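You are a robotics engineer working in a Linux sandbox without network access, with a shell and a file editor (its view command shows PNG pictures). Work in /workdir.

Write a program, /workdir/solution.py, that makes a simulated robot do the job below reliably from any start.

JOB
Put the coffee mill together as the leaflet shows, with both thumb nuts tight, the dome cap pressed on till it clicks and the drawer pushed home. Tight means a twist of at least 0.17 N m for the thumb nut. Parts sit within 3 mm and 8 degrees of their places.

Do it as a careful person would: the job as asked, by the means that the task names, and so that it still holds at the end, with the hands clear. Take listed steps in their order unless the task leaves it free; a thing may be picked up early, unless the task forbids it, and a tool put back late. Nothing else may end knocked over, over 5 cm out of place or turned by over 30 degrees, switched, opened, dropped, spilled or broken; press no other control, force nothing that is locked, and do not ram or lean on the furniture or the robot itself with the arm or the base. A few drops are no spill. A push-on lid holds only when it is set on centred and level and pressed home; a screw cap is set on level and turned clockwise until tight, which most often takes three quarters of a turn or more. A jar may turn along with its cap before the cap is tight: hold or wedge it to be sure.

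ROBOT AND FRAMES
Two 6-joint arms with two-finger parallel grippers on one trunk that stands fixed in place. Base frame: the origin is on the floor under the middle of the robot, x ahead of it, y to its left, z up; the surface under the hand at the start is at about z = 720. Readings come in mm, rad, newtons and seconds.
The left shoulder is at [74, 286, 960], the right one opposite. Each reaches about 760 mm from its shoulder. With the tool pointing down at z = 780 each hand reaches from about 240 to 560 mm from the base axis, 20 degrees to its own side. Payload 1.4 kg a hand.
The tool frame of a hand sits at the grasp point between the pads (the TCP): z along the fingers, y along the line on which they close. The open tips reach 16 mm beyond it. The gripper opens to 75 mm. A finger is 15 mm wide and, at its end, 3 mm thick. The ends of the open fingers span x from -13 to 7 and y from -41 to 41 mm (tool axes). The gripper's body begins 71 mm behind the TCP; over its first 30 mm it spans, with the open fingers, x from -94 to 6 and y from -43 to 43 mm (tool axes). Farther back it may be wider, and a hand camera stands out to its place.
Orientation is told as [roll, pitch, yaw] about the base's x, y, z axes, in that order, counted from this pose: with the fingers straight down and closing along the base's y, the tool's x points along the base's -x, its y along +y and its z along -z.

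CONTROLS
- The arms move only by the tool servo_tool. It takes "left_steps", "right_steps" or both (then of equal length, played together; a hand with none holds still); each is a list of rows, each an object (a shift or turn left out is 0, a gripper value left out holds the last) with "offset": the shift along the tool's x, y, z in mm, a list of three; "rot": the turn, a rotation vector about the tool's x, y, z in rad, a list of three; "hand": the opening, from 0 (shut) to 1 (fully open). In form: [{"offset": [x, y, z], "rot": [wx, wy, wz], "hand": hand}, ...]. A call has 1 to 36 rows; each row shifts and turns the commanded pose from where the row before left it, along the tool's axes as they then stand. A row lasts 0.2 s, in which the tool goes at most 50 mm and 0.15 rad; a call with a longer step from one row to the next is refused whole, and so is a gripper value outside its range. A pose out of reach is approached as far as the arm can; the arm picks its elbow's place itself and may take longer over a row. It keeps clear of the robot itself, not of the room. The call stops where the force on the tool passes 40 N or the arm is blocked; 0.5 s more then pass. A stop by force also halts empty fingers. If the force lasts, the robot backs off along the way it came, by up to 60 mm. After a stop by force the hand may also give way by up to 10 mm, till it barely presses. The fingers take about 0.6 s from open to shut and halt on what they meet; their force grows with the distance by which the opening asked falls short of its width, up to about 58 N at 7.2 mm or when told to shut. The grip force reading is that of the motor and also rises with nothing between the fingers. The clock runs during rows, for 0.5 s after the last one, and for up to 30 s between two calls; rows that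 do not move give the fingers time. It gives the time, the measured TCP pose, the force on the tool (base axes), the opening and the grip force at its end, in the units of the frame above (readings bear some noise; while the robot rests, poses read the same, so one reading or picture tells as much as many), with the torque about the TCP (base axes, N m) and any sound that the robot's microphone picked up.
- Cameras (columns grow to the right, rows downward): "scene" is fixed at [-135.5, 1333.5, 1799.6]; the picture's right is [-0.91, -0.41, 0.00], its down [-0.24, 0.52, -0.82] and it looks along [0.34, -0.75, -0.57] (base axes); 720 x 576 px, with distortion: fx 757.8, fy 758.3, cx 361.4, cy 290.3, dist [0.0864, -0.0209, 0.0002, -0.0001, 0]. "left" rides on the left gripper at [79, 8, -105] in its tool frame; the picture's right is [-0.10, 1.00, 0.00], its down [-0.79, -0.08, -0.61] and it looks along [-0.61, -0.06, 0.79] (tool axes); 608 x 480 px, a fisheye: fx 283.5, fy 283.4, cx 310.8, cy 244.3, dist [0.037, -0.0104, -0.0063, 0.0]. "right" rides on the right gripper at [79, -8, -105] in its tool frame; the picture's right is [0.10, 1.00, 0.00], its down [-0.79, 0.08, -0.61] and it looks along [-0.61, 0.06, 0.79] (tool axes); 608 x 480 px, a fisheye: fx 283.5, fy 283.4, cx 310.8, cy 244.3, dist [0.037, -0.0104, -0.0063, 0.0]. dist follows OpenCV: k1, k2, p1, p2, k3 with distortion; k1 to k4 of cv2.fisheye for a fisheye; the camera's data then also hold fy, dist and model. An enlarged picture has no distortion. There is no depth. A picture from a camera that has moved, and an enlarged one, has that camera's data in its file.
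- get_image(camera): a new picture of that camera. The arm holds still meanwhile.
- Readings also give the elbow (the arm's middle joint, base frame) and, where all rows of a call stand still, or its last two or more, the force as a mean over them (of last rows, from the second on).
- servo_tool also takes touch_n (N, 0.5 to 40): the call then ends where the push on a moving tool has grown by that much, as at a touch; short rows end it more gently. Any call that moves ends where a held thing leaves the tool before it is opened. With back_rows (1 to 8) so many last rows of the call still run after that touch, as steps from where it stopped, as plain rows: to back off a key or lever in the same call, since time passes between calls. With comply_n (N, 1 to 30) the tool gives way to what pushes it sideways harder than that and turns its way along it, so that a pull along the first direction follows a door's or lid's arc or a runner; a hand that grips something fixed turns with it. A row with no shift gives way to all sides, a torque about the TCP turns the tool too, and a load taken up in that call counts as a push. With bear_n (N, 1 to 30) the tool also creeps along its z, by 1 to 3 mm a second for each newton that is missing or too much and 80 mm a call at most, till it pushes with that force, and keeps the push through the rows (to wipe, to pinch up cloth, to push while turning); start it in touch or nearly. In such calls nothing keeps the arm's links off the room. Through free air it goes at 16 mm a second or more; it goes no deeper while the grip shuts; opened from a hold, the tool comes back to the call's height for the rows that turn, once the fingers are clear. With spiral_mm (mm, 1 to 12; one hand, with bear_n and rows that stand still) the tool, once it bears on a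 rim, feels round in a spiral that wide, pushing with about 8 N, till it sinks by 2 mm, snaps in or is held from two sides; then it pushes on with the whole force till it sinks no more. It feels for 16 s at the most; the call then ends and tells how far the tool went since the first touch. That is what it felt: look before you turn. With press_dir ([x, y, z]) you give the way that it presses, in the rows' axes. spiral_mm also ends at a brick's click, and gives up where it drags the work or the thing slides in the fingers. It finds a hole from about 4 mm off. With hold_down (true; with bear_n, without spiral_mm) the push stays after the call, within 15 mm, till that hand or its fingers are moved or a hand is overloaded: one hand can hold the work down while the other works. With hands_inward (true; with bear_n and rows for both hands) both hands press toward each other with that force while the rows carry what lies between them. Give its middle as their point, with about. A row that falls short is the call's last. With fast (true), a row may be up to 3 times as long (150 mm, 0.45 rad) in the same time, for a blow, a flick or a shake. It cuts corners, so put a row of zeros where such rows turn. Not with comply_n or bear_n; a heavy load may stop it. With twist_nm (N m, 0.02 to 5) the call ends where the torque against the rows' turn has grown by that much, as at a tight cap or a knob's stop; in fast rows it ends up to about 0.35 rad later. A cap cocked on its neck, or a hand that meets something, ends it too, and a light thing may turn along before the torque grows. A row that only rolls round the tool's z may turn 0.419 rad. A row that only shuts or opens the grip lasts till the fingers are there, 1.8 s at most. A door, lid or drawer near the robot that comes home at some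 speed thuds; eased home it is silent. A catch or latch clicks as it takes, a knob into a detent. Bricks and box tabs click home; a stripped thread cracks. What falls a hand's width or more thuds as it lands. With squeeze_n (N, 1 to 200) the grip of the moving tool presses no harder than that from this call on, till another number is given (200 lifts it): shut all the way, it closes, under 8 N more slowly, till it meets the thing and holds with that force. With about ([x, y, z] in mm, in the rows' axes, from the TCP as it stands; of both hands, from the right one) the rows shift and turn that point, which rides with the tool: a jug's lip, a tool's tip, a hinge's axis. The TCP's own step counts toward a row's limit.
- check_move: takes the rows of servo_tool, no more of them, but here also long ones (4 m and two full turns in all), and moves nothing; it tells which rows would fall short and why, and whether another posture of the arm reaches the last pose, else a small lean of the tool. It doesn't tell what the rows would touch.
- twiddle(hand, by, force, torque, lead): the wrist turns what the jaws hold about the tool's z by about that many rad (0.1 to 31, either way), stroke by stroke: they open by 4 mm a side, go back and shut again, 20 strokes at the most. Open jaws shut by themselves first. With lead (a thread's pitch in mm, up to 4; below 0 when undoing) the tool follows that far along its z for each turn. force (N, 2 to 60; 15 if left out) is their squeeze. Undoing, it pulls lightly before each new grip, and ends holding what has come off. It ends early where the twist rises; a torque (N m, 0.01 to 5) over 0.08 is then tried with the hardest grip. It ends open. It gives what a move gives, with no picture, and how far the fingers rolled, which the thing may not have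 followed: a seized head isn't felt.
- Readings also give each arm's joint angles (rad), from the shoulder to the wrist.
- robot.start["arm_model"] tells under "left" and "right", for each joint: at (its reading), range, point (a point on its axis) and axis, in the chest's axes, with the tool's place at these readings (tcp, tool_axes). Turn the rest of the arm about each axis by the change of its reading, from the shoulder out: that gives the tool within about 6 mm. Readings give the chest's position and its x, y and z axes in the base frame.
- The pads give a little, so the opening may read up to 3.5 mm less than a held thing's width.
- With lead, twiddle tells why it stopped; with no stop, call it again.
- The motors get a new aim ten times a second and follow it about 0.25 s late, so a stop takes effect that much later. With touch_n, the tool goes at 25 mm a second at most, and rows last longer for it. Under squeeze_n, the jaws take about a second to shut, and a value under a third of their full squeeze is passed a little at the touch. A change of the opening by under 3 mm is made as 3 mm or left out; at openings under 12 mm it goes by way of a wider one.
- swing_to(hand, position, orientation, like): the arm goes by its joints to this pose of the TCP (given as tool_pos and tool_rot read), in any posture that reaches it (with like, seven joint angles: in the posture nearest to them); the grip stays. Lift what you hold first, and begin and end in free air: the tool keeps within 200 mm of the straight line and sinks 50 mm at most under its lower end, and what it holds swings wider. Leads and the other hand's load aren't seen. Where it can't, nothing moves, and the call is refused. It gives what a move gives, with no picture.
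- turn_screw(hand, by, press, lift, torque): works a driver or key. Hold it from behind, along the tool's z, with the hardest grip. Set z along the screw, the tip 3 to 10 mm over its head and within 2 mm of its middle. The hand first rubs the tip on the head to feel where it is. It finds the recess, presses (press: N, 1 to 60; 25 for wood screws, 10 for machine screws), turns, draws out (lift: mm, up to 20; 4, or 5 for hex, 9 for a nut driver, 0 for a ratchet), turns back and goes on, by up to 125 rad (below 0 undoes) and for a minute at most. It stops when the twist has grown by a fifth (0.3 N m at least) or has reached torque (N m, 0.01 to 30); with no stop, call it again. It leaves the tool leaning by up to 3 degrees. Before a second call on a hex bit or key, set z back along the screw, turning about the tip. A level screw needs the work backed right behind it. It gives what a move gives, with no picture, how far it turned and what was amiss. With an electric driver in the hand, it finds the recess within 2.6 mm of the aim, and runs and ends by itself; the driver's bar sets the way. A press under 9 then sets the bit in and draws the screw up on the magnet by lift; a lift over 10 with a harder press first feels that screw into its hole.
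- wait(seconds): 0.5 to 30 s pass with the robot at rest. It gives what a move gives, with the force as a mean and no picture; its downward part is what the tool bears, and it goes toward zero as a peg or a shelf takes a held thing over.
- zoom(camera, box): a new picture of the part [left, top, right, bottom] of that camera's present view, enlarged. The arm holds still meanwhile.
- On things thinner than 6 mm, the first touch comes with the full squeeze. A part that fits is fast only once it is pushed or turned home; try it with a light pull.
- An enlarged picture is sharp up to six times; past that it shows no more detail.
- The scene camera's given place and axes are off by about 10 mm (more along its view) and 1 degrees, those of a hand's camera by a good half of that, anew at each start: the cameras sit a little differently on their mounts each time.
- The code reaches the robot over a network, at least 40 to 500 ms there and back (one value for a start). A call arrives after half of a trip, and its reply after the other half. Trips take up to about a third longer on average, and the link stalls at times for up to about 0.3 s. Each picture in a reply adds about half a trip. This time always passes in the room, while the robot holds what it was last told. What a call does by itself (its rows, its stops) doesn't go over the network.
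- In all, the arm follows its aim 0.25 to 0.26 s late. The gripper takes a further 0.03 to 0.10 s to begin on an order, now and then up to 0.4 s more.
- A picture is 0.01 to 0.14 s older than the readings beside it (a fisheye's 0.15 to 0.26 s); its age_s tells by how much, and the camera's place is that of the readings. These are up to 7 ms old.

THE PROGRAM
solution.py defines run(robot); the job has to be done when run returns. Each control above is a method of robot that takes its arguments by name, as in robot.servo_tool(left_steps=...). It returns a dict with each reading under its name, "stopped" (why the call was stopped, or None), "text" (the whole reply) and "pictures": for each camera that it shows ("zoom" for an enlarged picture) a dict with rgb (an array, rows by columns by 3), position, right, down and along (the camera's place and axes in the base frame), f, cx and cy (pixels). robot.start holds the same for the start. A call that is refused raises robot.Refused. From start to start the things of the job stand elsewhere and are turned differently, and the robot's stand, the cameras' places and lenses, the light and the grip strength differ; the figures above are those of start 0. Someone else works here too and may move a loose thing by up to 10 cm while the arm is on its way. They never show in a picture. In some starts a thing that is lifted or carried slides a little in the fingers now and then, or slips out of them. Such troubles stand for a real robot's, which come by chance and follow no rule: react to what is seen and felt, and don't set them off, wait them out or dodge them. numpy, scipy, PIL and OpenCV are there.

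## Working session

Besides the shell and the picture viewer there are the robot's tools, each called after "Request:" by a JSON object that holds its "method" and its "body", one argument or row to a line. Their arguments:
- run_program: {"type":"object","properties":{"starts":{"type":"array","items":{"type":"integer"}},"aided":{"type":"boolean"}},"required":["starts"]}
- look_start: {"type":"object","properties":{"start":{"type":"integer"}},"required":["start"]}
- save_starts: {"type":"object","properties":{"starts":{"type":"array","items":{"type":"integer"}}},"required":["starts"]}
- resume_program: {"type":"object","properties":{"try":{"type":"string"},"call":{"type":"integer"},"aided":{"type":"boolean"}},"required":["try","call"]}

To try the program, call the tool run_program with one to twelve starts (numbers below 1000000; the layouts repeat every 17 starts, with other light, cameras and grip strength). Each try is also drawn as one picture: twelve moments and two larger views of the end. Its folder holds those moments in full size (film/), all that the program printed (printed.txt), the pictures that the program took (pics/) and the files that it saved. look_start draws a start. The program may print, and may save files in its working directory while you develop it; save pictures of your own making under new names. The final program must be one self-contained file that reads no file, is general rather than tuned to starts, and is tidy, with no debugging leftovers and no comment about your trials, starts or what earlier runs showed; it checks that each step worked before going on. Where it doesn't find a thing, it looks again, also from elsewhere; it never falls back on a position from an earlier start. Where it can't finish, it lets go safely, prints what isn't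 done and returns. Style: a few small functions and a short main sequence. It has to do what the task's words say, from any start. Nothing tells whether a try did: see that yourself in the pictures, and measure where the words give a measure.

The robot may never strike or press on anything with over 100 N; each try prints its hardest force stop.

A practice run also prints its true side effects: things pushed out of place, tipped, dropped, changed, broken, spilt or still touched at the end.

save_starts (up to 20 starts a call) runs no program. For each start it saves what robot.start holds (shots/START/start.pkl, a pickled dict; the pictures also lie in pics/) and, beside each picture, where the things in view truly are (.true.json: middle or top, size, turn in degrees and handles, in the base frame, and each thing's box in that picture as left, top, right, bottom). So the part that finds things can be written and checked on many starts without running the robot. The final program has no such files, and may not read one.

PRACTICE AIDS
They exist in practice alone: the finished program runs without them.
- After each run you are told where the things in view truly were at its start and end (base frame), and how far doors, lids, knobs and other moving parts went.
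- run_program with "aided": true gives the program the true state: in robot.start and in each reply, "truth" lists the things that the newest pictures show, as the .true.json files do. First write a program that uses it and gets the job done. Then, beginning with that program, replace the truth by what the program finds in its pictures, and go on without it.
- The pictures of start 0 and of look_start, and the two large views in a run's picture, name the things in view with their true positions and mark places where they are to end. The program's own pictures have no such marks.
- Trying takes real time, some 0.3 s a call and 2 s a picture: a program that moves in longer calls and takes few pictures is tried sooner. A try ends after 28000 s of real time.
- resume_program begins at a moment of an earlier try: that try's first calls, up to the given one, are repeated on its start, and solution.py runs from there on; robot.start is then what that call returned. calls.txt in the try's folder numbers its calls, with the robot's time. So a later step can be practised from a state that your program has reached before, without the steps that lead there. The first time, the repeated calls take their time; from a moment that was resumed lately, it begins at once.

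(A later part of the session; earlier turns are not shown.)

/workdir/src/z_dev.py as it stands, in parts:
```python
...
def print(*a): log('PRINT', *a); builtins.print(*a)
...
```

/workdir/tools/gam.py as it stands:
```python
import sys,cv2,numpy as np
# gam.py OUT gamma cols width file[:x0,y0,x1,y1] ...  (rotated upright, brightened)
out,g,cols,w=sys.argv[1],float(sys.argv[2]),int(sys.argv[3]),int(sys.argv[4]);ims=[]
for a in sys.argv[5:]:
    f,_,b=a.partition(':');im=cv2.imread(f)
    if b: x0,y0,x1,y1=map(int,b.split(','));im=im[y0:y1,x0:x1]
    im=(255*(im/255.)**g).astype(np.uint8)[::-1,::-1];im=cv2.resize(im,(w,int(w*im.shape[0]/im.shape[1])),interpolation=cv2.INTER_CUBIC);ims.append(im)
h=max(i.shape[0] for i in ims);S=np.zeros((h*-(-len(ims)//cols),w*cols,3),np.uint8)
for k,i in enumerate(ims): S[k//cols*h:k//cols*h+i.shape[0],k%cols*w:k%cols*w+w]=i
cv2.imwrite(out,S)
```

```bash
cd /workdir; grep -c "left the tool" runs/03[13]_*/log.txt | tr '\n' ' '; echo; python3 - <<'E'
import pickle,numpy as np
t=pickle.load(open('runs/033_start27/truth.pkl','rb'))
for k,l in t.items():
    if 'nut' in k:
        last=None
        for e in l:
            c=tuple(np.round(np.array(e['centre'])/15).astype(int))
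            if c!=last and (last is None or 1): print(k,np.round(e['centre']),round(e['tilt']),end=' | ')
            last=c
        print()
E
```

```text
runs/031_start1/log.txt:0 runs/031_start10/log.txt:3 runs/031_start11/log.txt:4 runs/031_start12/log.txt:2 runs/031_start13/log.txt:2 runs/031_start15/log.txt:2 runs/031_start16/log.txt:4 runs/031_start4/log.txt:3 runs/031_start8/log.txt:3 runs/031_start9/log.txt:0 runs/033_start17/log.txt:0 runs/033_start18/log.txt:3 runs/033_start19/log.txt:0 runs/033_start20/log.txt:0 runs/033_start22/log.txt:1 runs/033_start23/log.txt:1 runs/033_start24/log.txt:0 runs/033_start25/log.txt:0 runs/033_start27/log.txt:3 runs/033_start30/log.txt:0 runs/033_start31/log.txt:0 runs/033_start33/log.txt:0 
thumb nut [ 352. -228.  727.] 0 | thumb nut [ 514. -258.  739.] 0 | thumb nut [ 352. -228.  727.] 0 | thumb nut [ 514. -258.  739.] 0 | thumb nut [ 352. -228.  727.] 0 | thumb nut [ 514. -258.  739.] 0 | thumb nut [ 352. -228.  727.] 0 | thumb nut [ 514. -258.  739.] 0 | thumb nut [ 352. -228.  727.] 0 | thumb nut [ 514. -258.  739.] 0 | thumb nut [ 352. -228.  727.] 0 | thumb nut [ 514. -258.  739.] 0 | thumb nut [ 352. -228.  727.] 0 | thumb nut [ 514. -258.  739.] 0 | thumb nut [ 352. -228.  727.] 0 | thumb nut [ 514. -258.  739.] 0 | thumb nut [ 352. -228.  727.] 0 | thumb nut [ 514. -258.  739.] 0 | thumb nut [ 352. -228.  727.] 0 | thumb nut [ 514. -258.  739.] 0 | thumb nut [ 352. -228.  727.] 0 | thumb nut [ 514. -258.  739.] 0 | thumb nut [ 352. -228.  727.] 0 | thumb nut [ 514. -258.  739.] 0 | thumb nut [ 352. -228.  727.] 0 | thumb nut [ 514. -258.  739.] 0 | thumb nut [ 352. -228.  727.] 0 | thumb nut [ 514. -258.  739.] 0 | thumb nut [ 352. -228.  727.] 0 | thumb nut [ 514. -258.  739.] 0 | thumb nut [ 352. -228.  727.] 0 |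 thumb nut [ 514. -258.  739.] 0 | thumb nut [ 352. -228.  727.] 0 | thumb nut [ 514. -258.  739.] 0 | thumb nut [ 352. -228.  727.] 0 | thumb nut [ 514. -258.  739.] 0 | thumb nut [ 352. -228.  727.] 0 | thumb nut [ 514. -258.  739.] 0 | thumb nut [ 352. -228.  727.] 0 | thumb nut [ 514. -258.  739.] 0 | thumb nut [ 352. -228.  727.] 0 | thumb nut [ 514. -258.  739.] 0 | thumb nut [ 352. -228.  727.] 0 | thumb nut [ 514. -258.  739.] 0 | thumb nut [ 352. -228.  727.] 0 | thumb nut [ 514. -258.  739.] 0 | thumb nut [ 352. -228.  727.] 0 | thumb nut [ 514. -258.  739.] 0 | thumb nut [ 352. -228.  727.] 0 | thumb nut [ 514. -258.  739.] 0 | thumb nut [ 352. -228.  727.] 0 | thumb nut [ 514. -258.  739.] 0 | thumb nut [ 352. -228.  727.] 0 | thumb nut [ 514. -258.  739.] 0 | thumb nut [ 352. -228.  727.] 0 | thumb nut [ 514. -258.  739.] 0 | thumb nut [ 352. -228.  727.] 0 | thumb nut [ 514. -258.  739.] 0 | thumb nut [ 352. -228.  727.] 0 | thumb nut [ 514. -258.  739.] 0 | thumb nut [ 352. -228.  727.] 0 | thumb nut [ 514. -258.  739.] 0 | thumb nut [ 352. -228.  727.] 0 | thumb nut [ 514. -258.  739.] 0 | thumb nut [ 352. -228.  727.] 0 | thumb nut [ 514. -258.  739.] 0 | thumb nut [ 352. -228.  727.] 0 | thumb nut [ 514. -258.  739.] 0 | thumb nut [ 352. -228.  727.] 0 | thumb nut [ 514. -258.  739.] 0 | thumb nut [ 352. -228.  727.] 0 | thumb nut [ 514. -258.  739.] 0 | thumb nut [ 352. -228.  727.] 0 | thumb nut [ 514. -258.  739.] 0 | thumb nut [ 352. -228.  727.] 0 | thumb nut [ 514. -258.  739.] 0 | thumb nut [ 352. -228.  727.] 0 | thumb nut [ 514. -258.  739.] 0 | thumb nut [ 352. -228.  727.] 0 | thumb nut [ 514. -258.  739.] 0 | thumb nut [ 352. -228.  727.] 0 | thumb nut [ 514. -258.  739.] 0 | thumb nut [ 352. -228.  727.] 0 | thumb nut [ 514. -258.  739.] 0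 | thumb nut [ 352. -228.  727.] 0 | thumb nut [ 514. -258.  739.] 0 | thumb nut [ 352. -228.  727.] 0 | thumb nut [ 514. -258.  739.] 0 | thumb nut [ 352. -228.  727.] 0 | thumb nut [ 514. -258.  739.] 0 | thumb nut [ 352. -228.  727.] 0 | thumb nut [ 514. -258.  739.] 0 | thumb nut [ 352. -228.  727.] 0 | thumb nut [ 514. -258.  739.] 0 | thumb nut [ 352. -228.  727.] 0 | thumb nut [ 514. -258.  739.] 0 | thumb nut [ 352. -228.  727.] 0 | thumb nut [ 514. -258.  739.] 0 | thumb nut [ 352. -228.  727.] 0 | thumb nut [ 514. -258.  739.] 0 | thumb nut [ 352. -228.  727.] 0 | thumb nut [ 514. -258.  739.] 0 | thumb nut [ 352. -228.  727.] 0 | thumb nut [ 514. -258.  739.] 0 | thumb nut [ 352. -228.  727.] 0 | thumb nut [ 514. -258.  739.] 0 | thumb nut [ 352. -228.  727.] 0 | thumb nut [ 514. -258.  739.] 0 | thumb nut [ 352. -228.  727.] 0 | thumb nut [ 514. -258.  739.] 0 | thumb nut [ 352. -228.  727.] 0 | thumb nut [ 514. -258.  739.] 0 | thumb nut [ 352. -228.  727.] 0 | thumb nut [ 514. -258.  739.] 0 | thumb nut [ 352. -228.  727.] 0 | thumb nut [ 514. -258.  739.] 0 | thumb nut [ 352. -228.  727.] 0 | thumb nut [ 514. -258.  739.] 0 | thumb nut [ 352. -228.  727.] 0 | thumb nut [ 514. -258.  739.] 0 | thumb nut [ 352. -228.  727.] 0 | thumb nut [ 514. -258.  739.] 0 | thumb nut [ 352. -228.  727.] 0 | thumb nut [ 514. -258.  739.] 0 | thumb nut [ 352. -228.  727.] 0 | thumb nut [ 514. -258.  739.] 0 | thumb nut [ 352. -228.  727.] 0 | thumb nut [ 514. -258.  739.] 0 | thumb nut [ 352. -228.  727.] 0 | thumb nut [ 514. -258.  739.] 0 | thumb nut [ 352. -228.  727.] 0 | thumb nut [ 514. -258.  739.] 0 | thumb nut [ 352. -228.  727.] 0 | thumb nut [ 514. -258.  739.] 0 | thumb nut [ 352. -228.  727.] 0 | thumb nut [ 514. -258.  739.] 0 | thumb nut [ 352. -228.  727.]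 0 | thumb nut [ 514. -258.  739.] 0 | thumb nut [ 352. -228.  727.] 0 | thumb nut [ 514. -258.  739.] 0 | thumb nut [ 352. -228.  727.] 0 | thumb nut [ 514. -258.  739.] 0 | thumb nut [ 352. -228.  727.] 0 | thumb nut [ 514. -258.  739.] 0 | thumb nut [ 352. -228.  727.] 0 | thumb nut [ 514. -258.  739.] 0 | thumb nut [ 352. -228.  727.] 0 | thumb nut [ 514. -258.  739.] 0 | thumb nut [ 352. -228.  727.] 0 | thumb nut [ 514. -258.  739.] 0 | thumb nut [ 352. -228.  727.] 0 | thumb nut [ 514. -258.  739.] 0 | thumb nut [ 352. -228.  727.] 0 | thumb nut [ 514. -258.  739.] 0 | thumb nut [ 352. -228.  727.] 0 | thumb nut [ 514. -258.  739.] 0 | thumb nut [ 352. -228.  727.] 0 | thumb nut [ 514. -258.  739.] 0 | thumb nut [ 352. -228.  727.] 0 | thumb nut [ 514. -258.  739.] 0 | thumb nut [ 352. -228.  727.] 0 | thumb nut [ 514. -258.  739.] 0 | thumb nut [ 352. -228.  727.] 0 | thumb nut [ 514. -258.  739.] 0 | thumb nut [ 352. -228.  727.] 0 | thumb nut [ 514. -258.  739.] 0 | thumb nut [ 352. -228.  727.] 0 | thumb nut [ 514. -258.  739.] 0 | thumb nut [ 352. -228.  727.] 0 | thumb nut [ 514. -258.  739.] 0 | thumb nut [ 352. -228.  727.] 0 | thumb nut [ 514. -258.  739.] 0 | thumb nut [ 352. -228.  727.] 0 | thumb nut [ 514. -258.  739.] 0 | thumb nut [ 352. -228.  727.] 0 | thumb nut [ 514. -258.  739.] 0 | thumb nut [ 352. -228.  727.] 0 | thumb nut [ 514. -258.  739.] 0 | thumb nut [ 352. -228.  727.] 0 | thumb nut [ 514. -258.  739.] 0 | thumb nut [ 352. -228.  727.] 0 | thumb nut [ 514. -258.  739.] 0 | thumb nut [ 352. -228.  727.] 0 | thumb nut [ 514. -258.  739.] 0 | thumb nut [ 352. -228.  727.] 0 | thumb nut [ 514. -258.  739.] 0 | thumb nut [ 352. -228.  727.] 0 | thumb nut [ 514. -258.  739.] 0 | thumb nut [ 352. -228.  727.] 0 | thumb nut [ 514. -258.  739.]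 0 | thumb nut [ 352. -228.  727.] 0 | thumb nut [ 514. -258.  739.] 0 | thumb nut [ 352. -228.  727.] 0 | thumb nut [ 514. -258.  739.] 0 | thumb nut [ 352. -228.  727.] 0 | thumb nut [ 514. -258.  739.] 0 | thumb nut [ 352. -228.  727.] 0 | thumb nut [ 514. -258.  739.] 0 | thumb nut [ 352. -228.  727.] 0 | thumb nut [ 514. -258.  739.] 0 | thumb nut [ 352. -228.  727.] 0 | thumb nut [ 514. -258.  739.] 0 | thumb nut [ 352. -228.  727.] 0 | thumb nut [ 514. -258.  739.] 0 | thumb nut [ 352. -228.  727.] 0 | thumb nut [ 514. -258.  739.] 0 | thumb nut [ 352. -228.  727.] 0 | thumb nut [ 514. -258.  739.] 0 | thumb nut [ 352. -228.  727.] 0 | thumb nut [ 514. -258.  739.] 0 | thumb nut [ 352. -228.  727.] 0 | thumb nut [ 514. -258.  739.] 0 | thumb nut [ 352. -228.  727.] 0 | thumb nut [ 514. -258.  739.] 0 | thumb nut [ 352. -228.  727.] 0 | thumb nut [ 514. -258.  739.] 0 | thumb nut [ 352. -228.  727.] 0 | thumb nut [ 514. -258.  739.] 0 | thumb nut [ 352. -228.  727.] 0 | thumb nut [ 514. -258.  739.] 0 | thumb nut [ 352. -228.  727.] 0 | thumb nut [ 514. -258.  739.] 0 | thumb nut [ 352. -228.  727.] 0 | thumb nut [ 514. -258.  739.] 0 | thumb nut [ 352. -228.  727.] 0 | thumb nut [ 514. -258.  739.] 0 | thumb nut [ 352. -228.  727.] 0 | thumb nut [ 514. -258.  739.] 0 | thumb nut [ 352. -228.  727.] 0 | thumb nut [ 514. -258.  739.] 0 | thumb nut [ 352. -228.  727.] 0 | thumb nut [ 514. -258.  739.] 0 | thumb nut [ 352. -228.  727.] 0 | thumb nut [ 514. -258.  739.] 0 | thumb nut [ 352. -228.  727.] 0 | thumb nut [ 514. -258.  739.] 0 | thumb nut [ 352. -228.  727.] 0 | thumb nut [ 514. -258.  739.] 0 | thumb nut [ 352. -228.  727.] 0 | thumb nut [ 514. -258.  739.] 0 | thumb nut [ 352. -228.  727.] 0 | thumb nut [ 514. -258.  739.] 0 | thumb nut [ 352. -228.  727.]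 0 | thumb nut [ 514. -258.  739.] 0 | thumb nut [ 352. -228.  727.] 0 | thumb nut [ 514. -258.  739.] 0 | thumb nut [ 352. -228.  727.] 0 | thumb nut [ 514. -258.  739.] 0 | thumb nut [ 352. -228.  727.] 0 | thumb nut [ 514. -258.  739.] 0 | thumb nut [ 352. -228.  727.] 0 | thumb nut [ 514. -258.  739.] 0 | thumb nut [ 352. -228.  727.] 0 | thumb nut [ 514. -258.  739.] 0 | thumb nut [ 352. -228.  727.] 0 | thumb nut [ 514. -258.  739.] 0 | thumb nut [ 352. -228.  727.] 0 | thumb nut [ 514. -258.  739.] 0 | thumb nut [ 352. -228.  727.] 0 | thumb nut [ 514. -258.  739.] 0 | thumb nut [ 352. -228.  727.] 0 | thumb nut [ 514. -258.  739.] 0 | thumb nut [ 352. -228.  727.] 0 | thumb nut [ 514. -258.  739.] 0 | thumb nut [ 352. -228.  727.] 0 | thumb nut [ 514. -258.  739.] 0 | thumb nut [ 352. -228.  727.] 0 | thumb nut [ 514. -258.  739.] 0 | thumb nut [ 352. -228.  727.] 0 | thumb nut [ 514. -258.  739.] 0 | thumb nut [ 352. -228.  727.] 0 | thumb nut [ 514. -258.  739.] 0 | thumb nut [ 352. -228.  727.] 0 | thumb nut [ 514. -258.  739.] 0 | thumb nut [ 352. -228.  727.] 0 | thumb nut [ 514. -258.  739.] 0 | thumb nut [ 352. -228.  727.] 0 | thumb nut [ 514. -258.  739.] 0 | thumb nut [ 352. -228.  727.] 0 | thumb nut [ 514. -258.  739.] 0 | thumb nut [ 352. -228.  727.] 0 | thumb nut [ 514. -258.  739.] 0 | thumb nut [ 352. -228.  727.] 0 | thumb nut [ 514. -258.  739.] 0 | thumb nut [ 352. -228.  727.] 0 | thumb nut [ 514. -258.  739.] 0 | thumb nut [ 352. -228.  727.] 0 | thumb nut [ 514. -258.  739.] 0 | thumb nut [ 352. -228.  727.] 0 | thumb nut [ 514. -258.  739.] 0 | thumb nut [ 352. -228.  727.] 0 | thumb nut [ 514. -258.  739.] 0 | thumb nut [ 352. -228.  727.] 0 | thumb nut [ 514. -258.  739.] 0 | thumb nut [ 352. -228.  727.] 0 | thumb nut [ 514. -258.  739.]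 0 | thumb nut [ 352. -228.  727.] 0 | thumb nut [ 514. -258.  739.] 0 | thumb nut [ 352. -228.  727.] 0 | thumb nut [ 514. -258.  739.] 0 | thumb nut [ 352. -228.  727.] 0 | thumb nut [ 514. -258.  739.] 0 | thumb nut [ 352. -228.  727.] 0 | thumb nut [ 514. -258.  739.] 0 | thumb nut [ 352. -228.  727.] 0 | thumb nut [ 514. -258.  739.] 0 | thumb nut [ 352. -228.  727.] 0 | thumb nut [ 514. -258.  739.] 0 | thumb nut [ 352. -228.  727.] 0 | thumb nut [ 514. -258.  739.] 0 | thumb nut [ 352. -228.  727.] 0 | thumb nut [ 514. -258.  739.] 0 | thumb nut [ 352. -228.  727.] 0 | thumb nut [ 514. -258.  739.] 0 | thumb nut [ 352. -228.  727.] 0 | thumb nut [ 514. -258.  739.] 0 | thumb nut [ 352. -228.  727.] 0 | thumb nut [ 514. -258.  739.] 0 | thumb nut [ 352. -228.  727.] 0 | thumb nut [ 514. -258.  739.] 0 | thumb nut [ 352. -228.  727.] 0 | thumb nut [ 514. -258.  739.] 0 | thumb nut [ 352. -228.  727.] 0 | thumb nut [ 514. -258.  739.] 0 | thumb nut [ 352. -228.  727.] 0 | thumb nut [ 514. -258.  739.] 0 | thumb nut [ 352. -228.  727.] 0 | thumb nut [ 514. -258.  739.] 0 | thumb nut [ 352. -228.  727.] 0 | thumb nut [ 514. -258.  739.] 0 | thumb nut [ 352. -228.  727.] 0 | thumb nut [ 514. -258.  739.] 0 | thumb nut [ 352. -228.  727.] 0 | thumb nut [ 514. -258.  739.] 0 | thumb nut [ 352. -228.  727.] 0 | thumb nut [ 514. -258.  739.] 0 | thumb nut [ 352. -228.  727.] 0 | thumb nut [ 514. -258.  739.] 0 | thumb nut [ 352. -228.  727.] 0 | thumb nut [ 514. -258.  739.] 0 | thumb nut [ 352. -228.  727.] 0 | thumb nut [ 514. -258.  739.] 0 | thumb nut [ 352. -228.  727.] 0 | thumb nut [ 514. -258.  739.] 0 | thumb nut [ 352. -228.  727.] 0 | thumb nut [ 514. -258.  739.] 0 | thumb nut [ 352. -228.  727.] 0 | thumb nut [ 514. -258.  739.] 0 | thumb nut [ 352. -228.  727.]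 0 | thumb nut [ 514. -258.  739.] 0 | thumb nut [ 352. -228.  727.] 0 | thumb nut [ 514. -258.  739.] 0 | thumb nut [ 352. -228.  727.] 0 | thumb nut [ 514. -258.  739.] 0 | thumb nut [ 352. -228.  727.] 0 | thumb nut [ 514. -258.  739.] 0 | thumb nut [ 352. -228.  727.] 0 | thumb nut [ 514. -258.  739.] 0 | thumb nut [ 352. -228.  727.] 0 | thumb nut [ 514. -258.  739.] 0 | thumb nut [ 352. -228.  727.] 0 | thumb nut [ 514. -258.  739.] 0 | thumb nut [ 352. -228.  727.] 0 | thumb nut [ 514. -258.  739.] 0 | thumb nut [ 352. -228.  727.] 0 | thumb nut [ 514. -258.  739.] 0 | thumb nut [ 352. -228.  727.] 0 | thumb nut [ 514. -258.  739.] 0 | thumb nut [ 352. -228.  727.] 0 | thumb nut [ 514. -258.  739.] 0 | thumb nut [ 352. -228.  727.] 0 | thumb nut [ 514. -258.  739.] 0 | thumb nut [ 352. -228.  727.] 0 | thumb nut [ 514. -258.  739.] 0 | thumb nut [ 352. -228.  727.] 0 | thumb nut [ 514. -258.  739.] 0 | thumb nut [ 352. -228.  727.] 0 | thumb nut [ 514. -258.  739.] 0 | thumb nut [ 352. -228.  727.] 0 | thumb nut [ 514. -258.  739.] 0 | thumb nut [ 352. -228.  727.] 0 | thumb nut [ 514. -258.  739.] 0 | thumb nut [ 352. -228.  727.] 0 | thumb nut [ 514. -258.  739.] 0 | thumb nut [ 352. -228.  727.] 0 | thumb nut [ 514. -258.  739.] 0 | thumb nut [ 352. -228.  727.] 0 | thumb nut [ 514. -258.  739.] 0 | thumb nut [ 352. -228.  727.] 0 | thumb nut [ 514. -258.  739.] 0 | thumb nut [ 352. -228.  727.] 0 | thumb nut [ 514. -258.  739.] 0 | thumb nut [ 352. -228.  727.] 0 | thumb nut [ 514. -258.  739.] 0 | thumb nut [ 352. -228.  727.] 0 | thumb nut [ 514. -258.  739.] 0 | thumb nut [ 352. -228.  727.] 0 | thumb nut [ 514. -258.  739.] 0 | thumb nut [ 352. -228.  727.] 0 | thumb nut [ 514. -258.  739.] 0 | thumb nut [ 352. -228.  727.] 0 | thumb nut [ 514. -258.  739.]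 0 | thumb nut [ 352. -228.  727.] 0 | thumb nut [ 514. -258.  739.] 0 | thumb nut [ 352. -228.  727.] 0 | thumb nut [ 514. -258.  739.] 0 | thumb nut [ 352. -228.  727.] 0 | thumb nut [ 514. -258.  739.] 0 | thumb nut [ 352. -228.  727.] 0 | thumb nut [ 514. -258.  739.] 0 | thumb nut [ 352. -228.  727.] 0 | thumb nut [ 514. -258.  739.] 0 | thumb nut [ 352. -228.  727.] 0 | thumb nut [ 514. -258.  739.] 0 | thumb nut [ 352. -228.  727.] 0 | thumb nut [ 514. -258.  739.] 0 | thumb nut [ 352. -228.  727.] 0 | thumb nut [ 514. -258.  739.] 0 | thumb nut [ 352. -228.  727.] 0 | thumb nut [ 514. -258.  739.] 0 | thumb nut [ 352. -228.  727.] 0 | thumb nut [ 514. -258.  739.] 0 | thumb nut [ 352. -228.  727.] 0 | thumb nut [ 514. -258.  739< truncated 51176 characters > [ 812. -207.  732.] 90 | thumb nut [ 523. -162.  816.] 0 | thumb nut [ 812. -207.  732.] 90 | thumb nut [ 523. -162.  816.] 0 | thumb nut [ 812. -207.  732.] 90 | thumb nut [ 523. -162.  816.] 0 | thumb nut [ 812. -207.  732.] 90 | thumb nut [ 523. -162.  816.] 0 | thumb nut [ 812. -207.  732.] 90 | thumb nut [ 523. -162.  816.] 0 | thumb nut [ 812. -207.  732.] 90 | thumb nut [ 523. -162.  816.] 0 | thumb nut [ 812. -207.  732.] 90 | thumb nut [ 523. -162.  816.] 0 | thumb nut [ 812. -207.  732.] 90 | thumb nut [ 523. -162.  816.] 0 | thumb nut [ 812. -207.  732.] 90 | thumb nut [ 523. -162.  816.] 0 | thumb nut [ 812. -207.  732.] 90 | thumb nut [ 523. -162.  816.] 0 | thumb nut [ 812. -207.  732.] 90 | thumb nut [ 523. -162.  816.] 0 | thumb nut [ 812. -207.  732.] 90 | thumb nut [ 523. -162.  816.] 0 | thumb nut [ 812. -207.  732.] 90 | thumb nut [ 523. -162.  816.] 0 | thumb nut [ 812. -207.  732.] 90 | thumb nut [ 523. -162.  816.] 0 | thumb nut [ 812. -207.  732.] 90 | thumb nut [ 523. -162.  816.] 0 |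 thumb nut [ 812. -207.  732.] 90 | thumb nut [ 523. -162.  816.] 0 | thumb nut [ 812. -207.  732.] 90 | thumb nut [ 523. -162.  816.] 0 | thumb nut [ 812. -207.  732.] 90 | thumb nut [ 523. -162.  816.] 0 | thumb nut [ 812. -207.  732.] 90 | thumb nut [ 523. -162.  816.] 0 | thumb nut [ 812. -207.  732.] 90 | thumb nut [ 523. -162.  816.] 0 | thumb nut [ 812. -207.  732.] 90 | thumb nut [ 523. -162.  816.] 0 | thumb nut [ 812. -207.  732.] 90 | thumb nut [ 523. -162.  816.] 0 | thumb nut [ 812. -207.  732.] 90 | thumb nut [ 523. -162.  816.] 0 | thumb nut [ 812. -207.  732.] 90 | thumb nut [ 523. -162.  816.] 0 | thumb nut [ 812. -207.  732.] 90 | thumb nut [ 523. -162.  816.] 0 | thumb nut [ 812. -207.  732.] 90 | thumb nut [ 523. -162.  816.] 0 | thumb nut [ 812. -207.  732.] 90 | thumb nut [ 523. -162.  816.] 0 | thumb nut [ 812. -207.  732.] 90 | thumb nut [ 523. -162.  816.] 0 | thumb nut [ 812. -207.  732.] 90 | thumb nut [ 523. -162.  816.] 0 | thumb nut [ 812. -207.  732.] 90 | thumb nut [ 523. -162.  816.] 0 | thumb nut [ 812. -207.  732.] 90 | thumb nut [ 523. -162.  816.] 0 | thumb nut [ 812. -207.  732.] 90 | thumb nut [ 523. -162.  816.] 0 | thumb nut [ 812. -207.  732.] 90 | thumb nut [ 523. -162.  816.] 0 | thumb nut [ 812. -207.  732.] 90 | thumb nut [ 523. -162.  816.] 0 | thumb nut [ 812. -207.  732.] 90 | thumb nut [ 523. -162.  816.] 0 | thumb nut [ 812. -207.  732.] 90 | thumb nut [ 523. -162.  816.] 0 | thumb nut [ 812. -207.  732.] 90 | thumb nut [ 523. -162.  816.] 0 | thumb nut [ 812. -207.  732.] 90 | thumb nut [ 523. -162.  816.] 0 | thumb nut [ 812. -207.  732.] 90 | thumb nut [ 523. -162.  816.] 0 | thumb nut [ 812. -207.  732.] 90 | thumb nut [ 523. -162.  816.] 0 | thumb nut [ 812. -207.  732.] 90 | thumb nut [ 523. -162.  816.] 0 | thumb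 nut [ 812. -207.  732.] 90 | thumb nut [ 523. -162.  816.] 0 | thumb nut [ 812. -207.  732.] 90 | thumb nut [ 523. -162.  816.] 0 | thumb nut [ 812. -207.  732.] 90 | thumb nut [ 523. -162.  816.] 0 | thumb nut [ 812. -207.  732.] 90 | thumb nut [ 523. -162.  816.] 0 | thumb nut [ 812. -207.  732.] 90 | thumb nut [ 523. -162.  816.] 0 | thumb nut [ 812. -207.  732.] 90 | thumb nut [ 523. -162.  816.] 0 | thumb nut [ 812. -207.  732.] 90 | thumb nut [ 523. -162.  816.] 0 | thumb nut [ 812. -207.  732.] 90 | thumb nut [ 523. -162.  816.] 0 | thumb nut [ 812. -207.  732.] 90 | thumb nut [ 523. -162.  816.] 0 | thumb nut [ 812. -207.  732.] 90 | thumb nut [ 523. -162.  816.] 0 | thumb nut [ 812. -207.  732.] 90 | thumb nut [ 523. -162.  816.] 0 | thumb nut [ 812. -207.  732.] 90 | thumb nut [ 523. -162.  816.] 0 | thumb nut [ 812. -207.  732.] 90 | thumb nut [ 523. -162.  816.] 0 | thumb nut [ 812. -207.  732.] 90 | thumb nut [ 523. -162.  816.] 0 | thumb nut [ 812. -207.  732.] 90 | thumb nut [ 523. -162.  816.] 0 | thumb nut [ 812. -207.  732.] 90 | thumb nut [ 523. -162.  816.] 0 | thumb nut [ 812. -207.  732.] 90 | thumb nut [ 523. -162.  816.] 0 | thumb nut [ 812. -207.  732.] 90 | thumb nut [ 523. -162.  816.] 0 | thumb nut [ 812. -207.  732.] 90 | thumb nut [ 523. -162.  816.] 0 | thumb nut [ 812. -207.  732.] 90 | thumb nut [ 523. -162.  816.] 0 | thumb nut [ 812. -207.  732.] 90 | thumb nut [ 523. -162.  816.] 0 | thumb nut [ 812. -207.  732.] 90 | thumb nut [ 523. -162.  816.] 0 | thumb nut [ 812. -207.  732.] 90 | thumb nut [ 523. -162.  816.] 0 | thumb nut [ 812. -207.  732.] 90 | thumb nut [ 523. -162.  816.] 0 | thumb nut [ 812. -207.  732.] 90 | thumb nut [ 523. -162.  816.] 0 | thumb nut [ 812. -207.  732.] 90 | thumb nut [ 523. -162.  816.] 0 | thumb nut [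 812. -207.  732.] 90 | thumb nut [ 523. -162.  816.] 0 | thumb nut [ 812. -207.  732.] 90 | thumb nut [ 523. -162.  816.] 0 | thumb nut [ 812. -207.  732.] 90 | thumb nut [ 523. -162.  816.] 0 | thumb nut [ 812. -207.  732.] 90 | thumb nut [ 523. -162.  816.] 0 | thumb nut [ 812. -207.  732.] 90 | thumb nut [ 523. -162.  816.] 0 | thumb nut [ 812. -207.  732.] 90 | thumb nut [ 523. -162.  816.] 0 | thumb nut [ 812. -207.  732.] 90 | thumb nut [ 523. -162.  816.] 0 | thumb nut [ 812. -207.  732.] 90 | thumb nut [ 523. -162.  816.] 0 | thumb nut [ 812. -207.  732.] 90 | thumb nut [ 523. -162.  816.] 0 | thumb nut [ 812. -207.  732.] 90 | thumb nut [ 523. -162.  816.] 0 | thumb nut [ 812. -207.  732.] 90 | thumb nut [ 523. -162.  816.] 0 | thumb nut [ 812. -207.  732.] 90 | thumb nut [ 523. -162.  816.] 0 | thumb nut [ 812. -207.  732.] 90 | thumb nut [ 523. -162.  816.] 0 | thumb nut [ 812. -207.  732.] 90 | thumb nut [ 523. -162.  816.] 0 | thumb nut [ 812. -207.  732.] 90 | thumb nut [ 523. -162.  816.] 0 | thumb nut [ 812. -207.  732.] 90 | thumb nut [ 523. -162.  816.] 0 | thumb nut [ 812. -207.  732.] 90 | thumb nut [ 523. -162.  816.] 0 | thumb nut [ 812. -207.  732.] 90 | thumb nut [ 523. -162.  816.] 0 | thumb nut [ 812. -207.  732.] 90 | thumb nut [ 523. -162.  816.] 0 | thumb nut [ 812. -207.  732.] 90 | thumb nut [ 523. -162.  816.] 0 | thumb nut [ 812. -207.  732.] 90 | thumb nut [ 523. -162.  816.] 0 | thumb nut [ 812. -207.  732.] 90 | thumb nut [ 523. -162.  816.] 0 | thumb nut [ 812. -207.  732.] 90 | thumb nut [ 523. -162.  816.] 0 | thumb nut [ 812. -207.  732.] 90 | thumb nut [ 523. -162.  816.] 0 | thumb nut [ 812. -207.  732.] 90 | thumb nut [ 523. -162.  816.] 0 | thumb nut [ 812. -207.  732.] 90 | thumb nut [ 523. -162.  816.] 0 | thumb nut [ 812. -207.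  732.] 90 | thumb nut [ 523. -162.  816.] 0 | thumb nut [ 812. -207.  732.] 90 | thumb nut [ 523. -162.  816.] 0 | thumb nut [ 812. -207.  732.] 90 | thumb nut [ 523. -162.  816.] 0 | thumb nut [ 812. -207.  732.] 90 | thumb nut [ 523. -162.  816.] 0 | thumb nut [ 812. -207.  732.] 90 | thumb nut [ 523. -162.  816.] 0 | thumb nut [ 812. -207.  732.] 90 | thumb nut [ 523. -162.  816.] 0 | thumb nut [ 812. -207.  732.] 90 | thumb nut [ 523. -162.  816.] 0 | thumb nut [ 812. -207.  732.] 90 | thumb nut [ 523. -162.  816.] 0 | thumb nut [ 812. -207.  732.] 90 | thumb nut [ 523. -162.  816.] 0 | thumb nut [ 812. -207.  732.] 90 | thumb nut [ 523. -162.  816.] 0 | thumb nut [ 812. -207.  732.] 90 | thumb nut [ 523. -162.  816.] 0 | thumb nut [ 812. -207.  732.] 90 | thumb nut [ 523. -162.  816.] 0 | thumb nut [ 812. -207.  732.] 90 | thumb nut [ 523. -162.  816.] 0 | thumb nut [ 812. -207.  732.] 90 | thumb nut [ 523. -162.  816.] 0 | thumb nut [ 812. -207.  732.] 90 | thumb nut [ 523. -162.  816.] 0 | thumb nut [ 812. -207.  732.] 90 | thumb nut [ 523. -162.  816.] 0 | thumb nut [ 812. -207.  732.] 90 | thumb nut [ 523. -162.  816.] 0 | thumb nut [ 812. -207.  732.] 90 | thumb nut [ 523. -162.  816.] 0 | thumb nut [ 812. -207.  732.] 90 | thumb nut [ 523. -162.  816.] 0 | thumb nut [ 812. -207.  732.] 90 | thumb nut [ 523. -162.  816.] 0 | thumb nut [ 812. -207.  732.] 90 | thumb nut [ 523. -162.  816.] 0 | thumb nut [ 812. -207.  732.] 90 | thumb nut [ 523. -162.  816.] 0 | thumb nut [ 812. -207.  732.] 90 | thumb nut [ 523. -162.  816.] 0 | thumb nut [ 812. -207.  732.] 90 | thumb nut [ 523. -162.  816.] 0 | thumb nut [ 812. -207.  732.] 90 | thumb nut [ 523. -162.  816.] 0 | thumb nut [ 812. -207.  732.] 90 | thumb nut [ 523. -162.  816.] 0 | thumb nut [ 812. -207.  732.]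 90 | thumb nut [ 523. -162.  816.] 0 | thumb nut [ 812. -207.  732.] 90 | thumb nut [ 523. -162.  816.] 0 | thumb nut [ 812. -207.  732.] 90 | thumb nut [ 523. -162.  816.] 0 | thumb nut [ 812. -207.  732.] 90 | thumb nut [ 523. -162.  816.] 0 | thumb nut [ 812. -207.  732.] 90 | thumb nut [ 523. -162.  816.] 0 | thumb nut [ 812. -207.  732.] 90 | thumb nut [ 523. -162.  816.] 0 | thumb nut [ 812. -207.  732.] 90 | thumb nut [ 523. -162.  816.] 0 | thumb nut [ 812. -207.  732.] 90 | thumb nut [ 523. -162.  816.] 0 | thumb nut [ 812. -207.  732.] 90 | thumb nut [ 523. -162.  816.] 0 | thumb nut [ 812. -207.  732.] 90 | thumb nut [ 523. -162.  816.] 0 | thumb nut [ 812. -207.  732.] 90 | thumb nut [ 523. -162.  816.] 0 | thumb nut [ 812. -207.  732.] 90 | thumb nut [ 523. -162.  816.] 0 | thumb nut [ 812. -207.  732.] 90 | thumb nut [ 523. -162.  816.] 0 | thumb nut [ 812. -207.  732.] 90 | thumb nut [ 523. -162.  816.] 0 | thumb nut [ 812. -207.  732.] 90 | thumb nut [ 523. -162.  816.] 0 | thumb nut [ 812. -207.  732.] 90 | thumb nut [ 523. -162.  816.] 0 | thumb nut [ 812. -207.  732.] 90 | thumb nut [ 523. -162.  816.] 0 | thumb nut [ 812. -207.  732.] 90 | thumb nut [ 523. -162.  816.] 0 | thumb nut [ 812. -207.  732.] 90 | thumb nut [ 523. -162.  816.] 0 | thumb nut [ 812. -207.  732.] 90 | thumb nut [ 523. -162.  816.] 0 | thumb nut [ 812. -207.  732.] 90 | thumb nut [ 523. -162.  816.] 0 | thumb nut [ 812. -207.  732.] 90 | thumb nut [ 523. -162.  816.] 0 | thumb nut [ 812. -207.  732.] 90 | thumb nut [ 523. -162.  816.] 0 | thumb nut [ 812. -207.  732.] 90 | thumb nut [ 523. -162.  816.] 0 | thumb nut [ 812. -207.  732.] 90 | thumb nut [ 523. -162.  816.] 0 | thumb nut [ 812. -207.  732.] 90 | thumb nut [ 523. -162.  816.] 0 | thumb nut [ 812. -207.  732.] 90 | thumb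 nut [ 523. -162.  816.] 0 | thumb nut [ 812. -207.  732.] 90 | thumb nut [ 523. -162.  816.] 0 | thumb nut [ 812. -207.  732.] 90 | thumb nut [ 523. -162.  816.] 0 | thumb nut [ 812. -207.  732.] 90 | thumb nut [ 523. -162.  816.] 0 | thumb nut [ 812. -207.  732.] 90 | thumb nut [ 523. -162.  816.] 0 | thumb nut [ 812. -207.  732.] 90 | thumb nut [ 523. -162.  816.] 0 | thumb nut [ 812. -207.  732.] 90 | thumb nut [ 523. -162.  816.] 0 | thumb nut [ 812. -207.  732.] 90 | thumb nut [ 523. -162.  816.] 0 | thumb nut [ 812. -207.  732.] 90 | thumb nut [ 523. -162.  816.] 0 | thumb nut [ 812. -207.  732.] 90 | thumb nut [ 523. -162.  816.] 0 | thumb nut [ 812. -207.  732.] 90 | thumb nut [ 523. -162.  816.] 0 | thumb nut [ 812. -207.  732.] 90 | thumb nut [ 523. -162.  816.] 0 | thumb nut [ 812. -207.  732.] 90 | thumb nut [ 523. -162.  816.] 0 | thumb nut [ 812. -207.  732.] 90 | thumb nut [ 523. -162.  816.] 0 | thumb nut [ 812. -207.  732.] 90 | thumb nut [ 523. -162.  816.] 0 | thumb nut [ 812. -207.  732.] 90 | thumb nut [ 523. -162.  816.] 0 | thumb nut [ 812. -207.  732.] 90 | thumb nut [ 523. -162.  816.] 0 | thumb nut [ 812. -207.  732.] 90 | thumb nut [ 523. -162.  816.] 0 | thumb nut [ 812. -207.  732.] 90 | thumb nut [ 523. -162.  816.] 0 | thumb nut [ 812. -207.  732.] 90 | thumb nut [ 523. -162.  816.] 0 | thumb nut [ 812. -207.  732.] 90 | thumb nut [ 523. -162.  816.] 0 | thumb nut [ 812. -207.  732.] 90 | thumb nut [ 523. -162.  816.] 0 | thumb nut [ 812. -207.  732.] 90 | thumb nut [ 523. -162.  816.] 0 | thumb nut [ 812. -207.  732.] 90 | thumb nut [ 523. -162.  816.] 0 | thumb nut [ 812. -207.  732.] 90 | thumb nut [ 523. -162.  816.] 0 | thumb nut [ 812. -207.  732.] 90 | thumb nut [ 523. -162.  816.] 0 | thumb nut [ 812. -207.  732.] 90 | thumb nut [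 523. -162.  816.] 0 | thumb nut [ 812. -207.  732.] 90 | thumb nut [ 523. -162.  816.] 0 | thumb nut [ 812. -207.  732.] 90 | thumb nut [ 523. -162.  816.] 0 | thumb nut [ 812. -207.  732.] 90 | thumb nut [ 523. -162.  816.] 0 | thumb nut [ 812. -207.  732.] 90 | thumb nut [ 523. -162.  816.] 0 | thumb nut [ 812. -207.  732.] 90 | thumb nut [ 523. -162.  816.] 0 | thumb nut [ 812. -207.  732.] 90 | thumb nut [ 523. -162.  816.] 0 | thumb nut [ 812. -207.  732.] 90 | thumb nut [ 523. -162.  816.] 0 | thumb nut [ 812. -207.  732.] 90 | thumb nut [ 523. -162.  816.] 0 | thumb nut [ 812. -207.  732.] 90 | thumb nut [ 523. -162.  816.] 0 | thumb nut [ 812. -207.  732.] 90 | thumb nut [ 523. -162.  816.] 0 | thumb nut [ 812. -207.  732.] 90 | thumb nut [ 523. -162.  816.] 0 | thumb nut [ 812. -207.  732.] 90 | thumb nut [ 523. -162.  816.] 0 | thumb nut [ 812. -207.  732.] 90 | thumb nut [ 523. -162.  816.] 0 | thumb nut [ 812. -207.  732.] 90 | thumb nut [ 523. -162.  816.] 0 | thumb nut [ 812. -207.  732.] 90 | thumb nut [ 523. -162.  816.] 0 | thumb nut [ 812. -207.  732.] 90 | thumb nut [ 523. -162.  816.] 0 | thumb nut [ 812. -207.  732.] 90 | thumb nut [ 523. -162.  816.] 0 | thumb nut [ 812. -207.  732.] 90 | thumb nut [ 523. -162.  816.] 0 | thumb nut [ 812. -207.  732.] 90 | thumb nut [ 523. -162.  816.] 0 | thumb nut [ 812. -207.  732.] 90 | thumb nut [ 523. -162.  816.] 0 | thumb nut [ 812. -207.  732.] 90 | thumb nut [ 523. -162.  816.] 0 | thumb nut [ 812. -207.  732.] 90 | thumb nut [ 523. -162.  816.] 0 | thumb nut [ 812. -207.  732.] 90 | thumb nut [ 523. -162.  816.] 0 | thumb nut [ 812. -207.  732.] 90 | thumb nut [ 523. -162.  816.] 0 | thumb nut [ 812. -207.  732.] 90 | thumb nut [ 523. -162.  816.] 0 | thumb nut [ 812. -207.  732.] 90 | thumb nut [ 523. -162.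  816.] 0 | thumb nut [ 812. -207.  732.] 90 | thumb nut [ 523. -162.  816.] 0 | thumb nut [ 812. -207.  732.] 90 | thumb nut [ 523. -162.  816.] 0 | thumb nut [ 812. -207.  732.] 90 | thumb nut [ 523. -162.  816.] 0 | thumb nut [ 812. -207.  732.] 90 | thumb nut [ 523. -162.  816.] 0 | thumb nut [ 812. -207.  732.] 90 | thumb nut [ 523. -162.  816.] 0 | thumb nut [ 812. -207.  732.] 90 | thumb nut [ 523. -162.  816.] 0 | thumb nut [ 812. -207.  732.] 90 | thumb nut [ 523. -162.  816.] 0 | thumb nut [ 812. -207.  732.] 90 | thumb nut [ 523. -162.  816.] 0 | thumb nut [ 812. -207.  732.] 90 | thumb nut [ 523. -162.  816.] 0 | thumb nut [ 812. -207.  732.] 90 | thumb nut [ 523. -162.  816.] 0 | thumb nut [ 812. -207.  732.] 90 | thumb nut [ 523. -162.  816.] 0 | thumb nut [ 812. -207.  732.] 90 | thumb nut [ 523. -162.  816.] 0 | thumb nut [ 812. -207.  732.] 90 | thumb nut [ 523. -162.  816.] 0 | thumb nut [ 812. -207.  732.] 90 | thumb nut [ 523. -162.  816.] 0 | thumb nut [ 812. -207.  732.] 90 | thumb nut [ 523. -162.  816.] 0 | thumb nut [ 812. -207.  732.] 90 | thumb nut [ 523. -162.  816.] 0 | thumb nut [ 812. -207.  732.] 90 | thumb nut [ 523. -162.  816.] 0 | thumb nut [ 812. -207.  732.] 90 | thumb nut [ 523. -162.  816.] 0 | thumb nut [ 812. -207.  732.] 90 | thumb nut [ 523. -162.  816.] 0 | thumb nut [ 812. -207.  732.] 90 | 
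```

```bash
cd /workdir
grep -n -A4 "def levelled" src/*.py | cut -c1-160; sed -n '/^def refine/,$p' src/c_vision.py; python3 tools/gam.py v/a.jpg 0.7 2 1200 runs/033_start18/d143_mill.jpg runs/033_start18/d145_mill.jpg runs/033_start18/d146_nut.jpg runs/033_start18/d161_mill.jpg >/dev/null
```

```text
src/a_geo.py:97:def levelled(T):
src/a_geo.py-98-    return pose(T[:3, 3] * [1, 1, 0]) @ spin(Z, heading(T))
src/a_geo.py-99-
src/a_geo.py-100-
src/a_geo.py-101-def circle(count):
def refine(sights, T, sigma, prior=None, reaches=(12, 6, 4)):
    """Pulls T onto the edges in sights, a list of (view, shape, others). Gives T and the share of edges met."""
    prior, stiffness, score = T if prior is None else prior, np.diag(1 / np.square(sigma)), 0
    for reach in reaches:
        rows = []
        for view, shape, others in sights:
            i, P, u, normals = view.contour(shape, T, others)
            if len(i) >= 5:
                rows.append(((view.flow(P, T[:3, 3]) * normals).sum(2).T, shape.weights[i],
                             *view.edges_across(u, normals, reach)))
        if not rows:
            return T, 0
        J, weights, offsets, strengths = map(np.concatenate, zip(*rows))
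        d = np.zeros(6)
        for width in reach * np.array([.8, .6, .45, .35, .25]):
            y, w = nearest_edge(offsets, strengths, J @ d, width)
            w = w * weights / width ** 2
            d = np.linalg.solve(J.T * w @ J + stiffness, J.T * w @ y - stiffness @ diff(T, prior))
        T = nudge(T, d)
        met = nearest_edge(offsets, np.minimum(strengths, 2 * FAINT), J @ d, 2.5)[1] / 1.18
        score = met @ weights / max(weights.sum(), shape.least)
    return T, score


def search(view, shape, guesses, sigma, others, keep, count):
    """The most promising poses round the guesses, each with the guess it came from."""
    outlines = []
    for T in guesses:
        i, P, u, normals = view.contour(shape, T, others)
        if len(i) >= 10:
            total = np.cumsum(shape.weights[i])
            k = np.searchsorted(total, np.linspace(0, total[-1], 122)[1:-1])
            flow = view.flow(P[k], T[:3, 3]) * np.array(sigma)[:, None, None]
            direction = np.round(np.arctan2(normals[k, 1], normals[k, 0]) / np.pi * 8).astype(int) % 8
            outlines.append((T, u[k], flow.astype(np.float32), direction))
    if not outlines:
        return []
    spread = np.median(length(outlines[0][2]), axis=1) + 1e-6
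    first = int(np.clip(2 ** np.round(np.log2(spread.max() / 5)), 2, 16))
    seeds, width, count = [(k, np.zeros(6)) for k in range(len(outlines))], 1, max(300, count // len(outlines))
    for cell in (first, max(2, first // 2), max(2, first // 4)):
        maps, found = view.edge_maps(cell), []
        for k, seed in seeds:
            _, u, flow, direction = outlines[k]
            z = np.r_[[seed], seed + width * RNG.standard_normal((count, 6))].astype(np.float32)
            q = np.clip(((u + np.tensordot(z, flow, 1)) / cell + .5).astype(int), 0, np.array(maps.shape[:0:-1]) - 1)
            merit = maps[direction, q[..., 1], q[..., 0]].mean(1) - .002 * (z * z).sum(1)
            found += [(merit[j], k, z[j]) for j in np.argsort(-merit)[:40]]
        seeds = []
        for _, k, z in sorted(found, key=lambda entry: -entry[0]):
            if len(seeds) < 16 and all(k != k1 or length(np.tensordot(z - z1, outlines[k][2], 1)).mean() > 1.5 * cell
                                       for k1, z1 in seeds):
                seeds.append((k, z))
        width, count = np.minimum(.6, .8 * cell / spread), 250
    return [(nudge(outlines[k][0], z * sigma), outlines[k][0]) for k, z in seeds[:keep]]


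def fit(view, shape, guesses, sigma, others=(), keep=4, count=4000):
    """The pose within about sigma of one of the guesses that matches the view best, and its score."""
    results = [refine([(view, shape, others)], T, sigma, guess)
               for T, guess in search(view, shape, guesses, sigma, others, keep, count)]
    return max(results, key=lambda result: result[1], default=(guesses[0], 0))
```

View /workdir/v/a.jpg

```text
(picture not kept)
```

```bash
cd /workdir; ls runs/033_start18/pics | wc -l; ls runs/033_start18/pics | sed -n '300,304p'; f=$(ls runs/033_start18/pics/*.json | sed -n 150p); head -c 500 $f; echo; sed -n '690,700p' runs/033_start18/calls.txt | cut -c1-150
```

```text
720
1433_zoom.png
1436_right.json
1436_right.png
1441_left.json
1441_left.png
{"position": [358.9, -52.6, 1015.5], "right": [-0.5163, 0.8561, -0.0239], "down": [0.4042, 0.2681, 0.8745], "along": [0.755, 0.4419, -0.4845], "f": 519.9, "cx": 306.2, "cy": 555.8, "age_s": 0.245}
690 1210.8 s servo_tool
691 1214.2 s servo_tool
692 1216.8 s servo_tool
693 1220.9 s servo_tool
694 1224.3 s servo_tool
695 1225.3 s servo_tool
696 1226.4 s servo_tool
697 1227.4 s servo_tool
698 1227.8 s get_image
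699 1228.8 s zoom
700 1230.4 s servo_tool
```

```bash
cd /workdir; python3 - <<'E' | head -c 3000
import json,glob,os,numpy as np
for run in sorted(glob.glob('runs/033_start*')):
    fs=sorted(glob.glob(run+'/pics/*.json'),key=lambda f:int(os.path.basename(f).split('_')[0]))
    fs=[f for f in fs if 'true' not in f]
    P={int(os.path.basename(f).split('_')[0]):json.load(open(f)) for f in fs}
    d=[(round(float(np.linalg.norm(np.subtract(P[k]['position'],P[k+1]['position']))),1),k) for k in P if k+1 in P and k>0]
    a=np.array([x for x,_ in d])
    print(run[-7:],len(a),'>0.3:',(a>.3).sum(),'>1:',(a>1).sum(),[e for e in sorted(d)[::-1][:5]],'age',np.round(np.percentile([p.get('age_s',0) for p in P.values()],[5,50,95]),2))
E
```

```text
start17 73 >0.3: 16 >1: 3 [(1.4, 178), (1.2, 271), (1.1, 250), (1.0, 193), (0.8, 703)] age [0.18 0.2  0.22]
start18 133 >0.3: 8 >1: 2 [(1.9, 1492), (1.2, 520), (1.0, 773), (0.7, 754), (0.5, 70)] age [0.19 0.24 0.26]
start19 86 >0.3: 6 >1: 1 [(1.8, 585), (0.6, 687), (0.6, 554), (0.4, 1072), (0.4, 743)] age [0.19 0.22 0.24]
start20 77 >0.3: 18 >1: 4 [(1.8, 1179), (1.7, 285), (1.2, 1002), (1.1, 296), (1.0, 1007)] age [0.2  0.22 0.24]
start22 90 >0.3: 23 >1: 4 [(2.1, 345), (2.0, 484), (1.4, 941), (1.2, 502), (1.0, 756)] age [0.15 0.17 0.22]
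start23 83 >0.3: 11 >1: 1 [(1.5, 567), (0.7, 1008), (0.6, 529), (0.5, 969), (0.5, 665)] age [0.21 0.23 0.25]
start24 72 >0.3: 8 >1: 1 [(1.2, 531), (1.0, 234), (0.8, 159), (0.7, 528), (0.5, 631)] age [0.21 0.22 0.24]
start25 95 >0.3: 9 >1: 4 [(2.8, 605), (2.1, 1290), (1.4, 1215), (1.1, 1206), (1.0, 309)] age [0.18 0.22 0.23]
start27 129 >0.3: 6 >1: 2 [(1.6, 580), (1.1, 152), (0.5, 606), (0.5, 555), (0.4, 669)] age [0.23 0.24 0.26]
start30 79 >0.3: 4 >1: 1 [(1.3, 199), (0.9, 574), (0.7, 335), (0.4, 316), (0.3, 497)] age [0.16 0.18 0.25]
start31 76 >0.3: 7 >1: 3 [(1.4, 799), (1.3, 146), (1.1, 446), (0.5, 956), (0.4, 311)] age [0.16 0.18 0.2 ]
start33 90 >0.3: 10 >1: 3 [(2.1, 547), (1.8, 869), (1.4, 1025), (1.0, 1081), (1.0, 143)] age [0.21 0.22 0.24]
```

```bash
cd /workdir; python3 - <<'E' | head -c 3000
import json,glob,os,numpy as np,cv2
run='runs/033_start18'
for tag in ['d143_mill','d145_mill','d152_mill','d161_mill']:
    im=cv2.imread(f'{run}/{tag}.jpg').astype(float)
    c=[f for f in glob.glob(run+'/pics/*_right.png') if 600<int(os.path.basename(f).split('_')[0])<860]
    f=min(c,key=lambda f:np.abs(cv2.imread(f)-im).mean()); k=int(os.path.basename(f).split('_')[0])
    a=json.load(open(f[:-3]+'json')); b=json.load(open(glob.glob(f'{run}/pics/{k+1:03d}_*.json')[0]))
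    print(tag,k,a['position'],a['age_s'],b['position'],b['age_s'],[l.strip() for l in open(run+'/calls.txt').readlines()[k-5:k+1]])
E
```

```text
d143_mill 754 [586.1, -150.3, 846.9] 0.233 [585.9, -149.8, 846.5] 0.263 ['750 1343.0 s servo_tool', '751 1344.1 s servo_tool', '752 1347.2 s servo_tool', '753 1350.3 s servo_tool', '754 1353.2 s servo_tool', '755 1356.2 s servo_tool']
d145_mill 773 [586.7, -149.9, 850.2] 0.233 [587.3, -150.0, 851.0] 0.24 ['769 1386.3 s servo_tool', '770 1386.7 s get_image', '771 1387.7 s zoom', '772 1389.6 s servo_tool', '773 1390.7 s servo_tool', '774 1391.0 s get_image']
d152_mill 814 [588.3, -147.9, 849.5] 0.256 [588.4, -147.9, 849.6] 0.253 ['810 1445.9 s servo_tool', '811 1446.2 s get_image', '812 1447.2 s zoom', '813 1449.2 s servo_tool', '814 1450.3 s servo_tool', '815 1451.5 s servo_tool']
d161_mill 854 [605.1, -150.4, 834.2] 0.246 [605.1, -150.4, 834.2] 0.236 ['850 1512.3 s servo_tool', '851 1512.7 s zoom', '852 1514.3 s servo_tool', '853 1516.4 s servo_tool', '854 1517.4 s servo_tool', '855 1519.0 s servo_tool']
```

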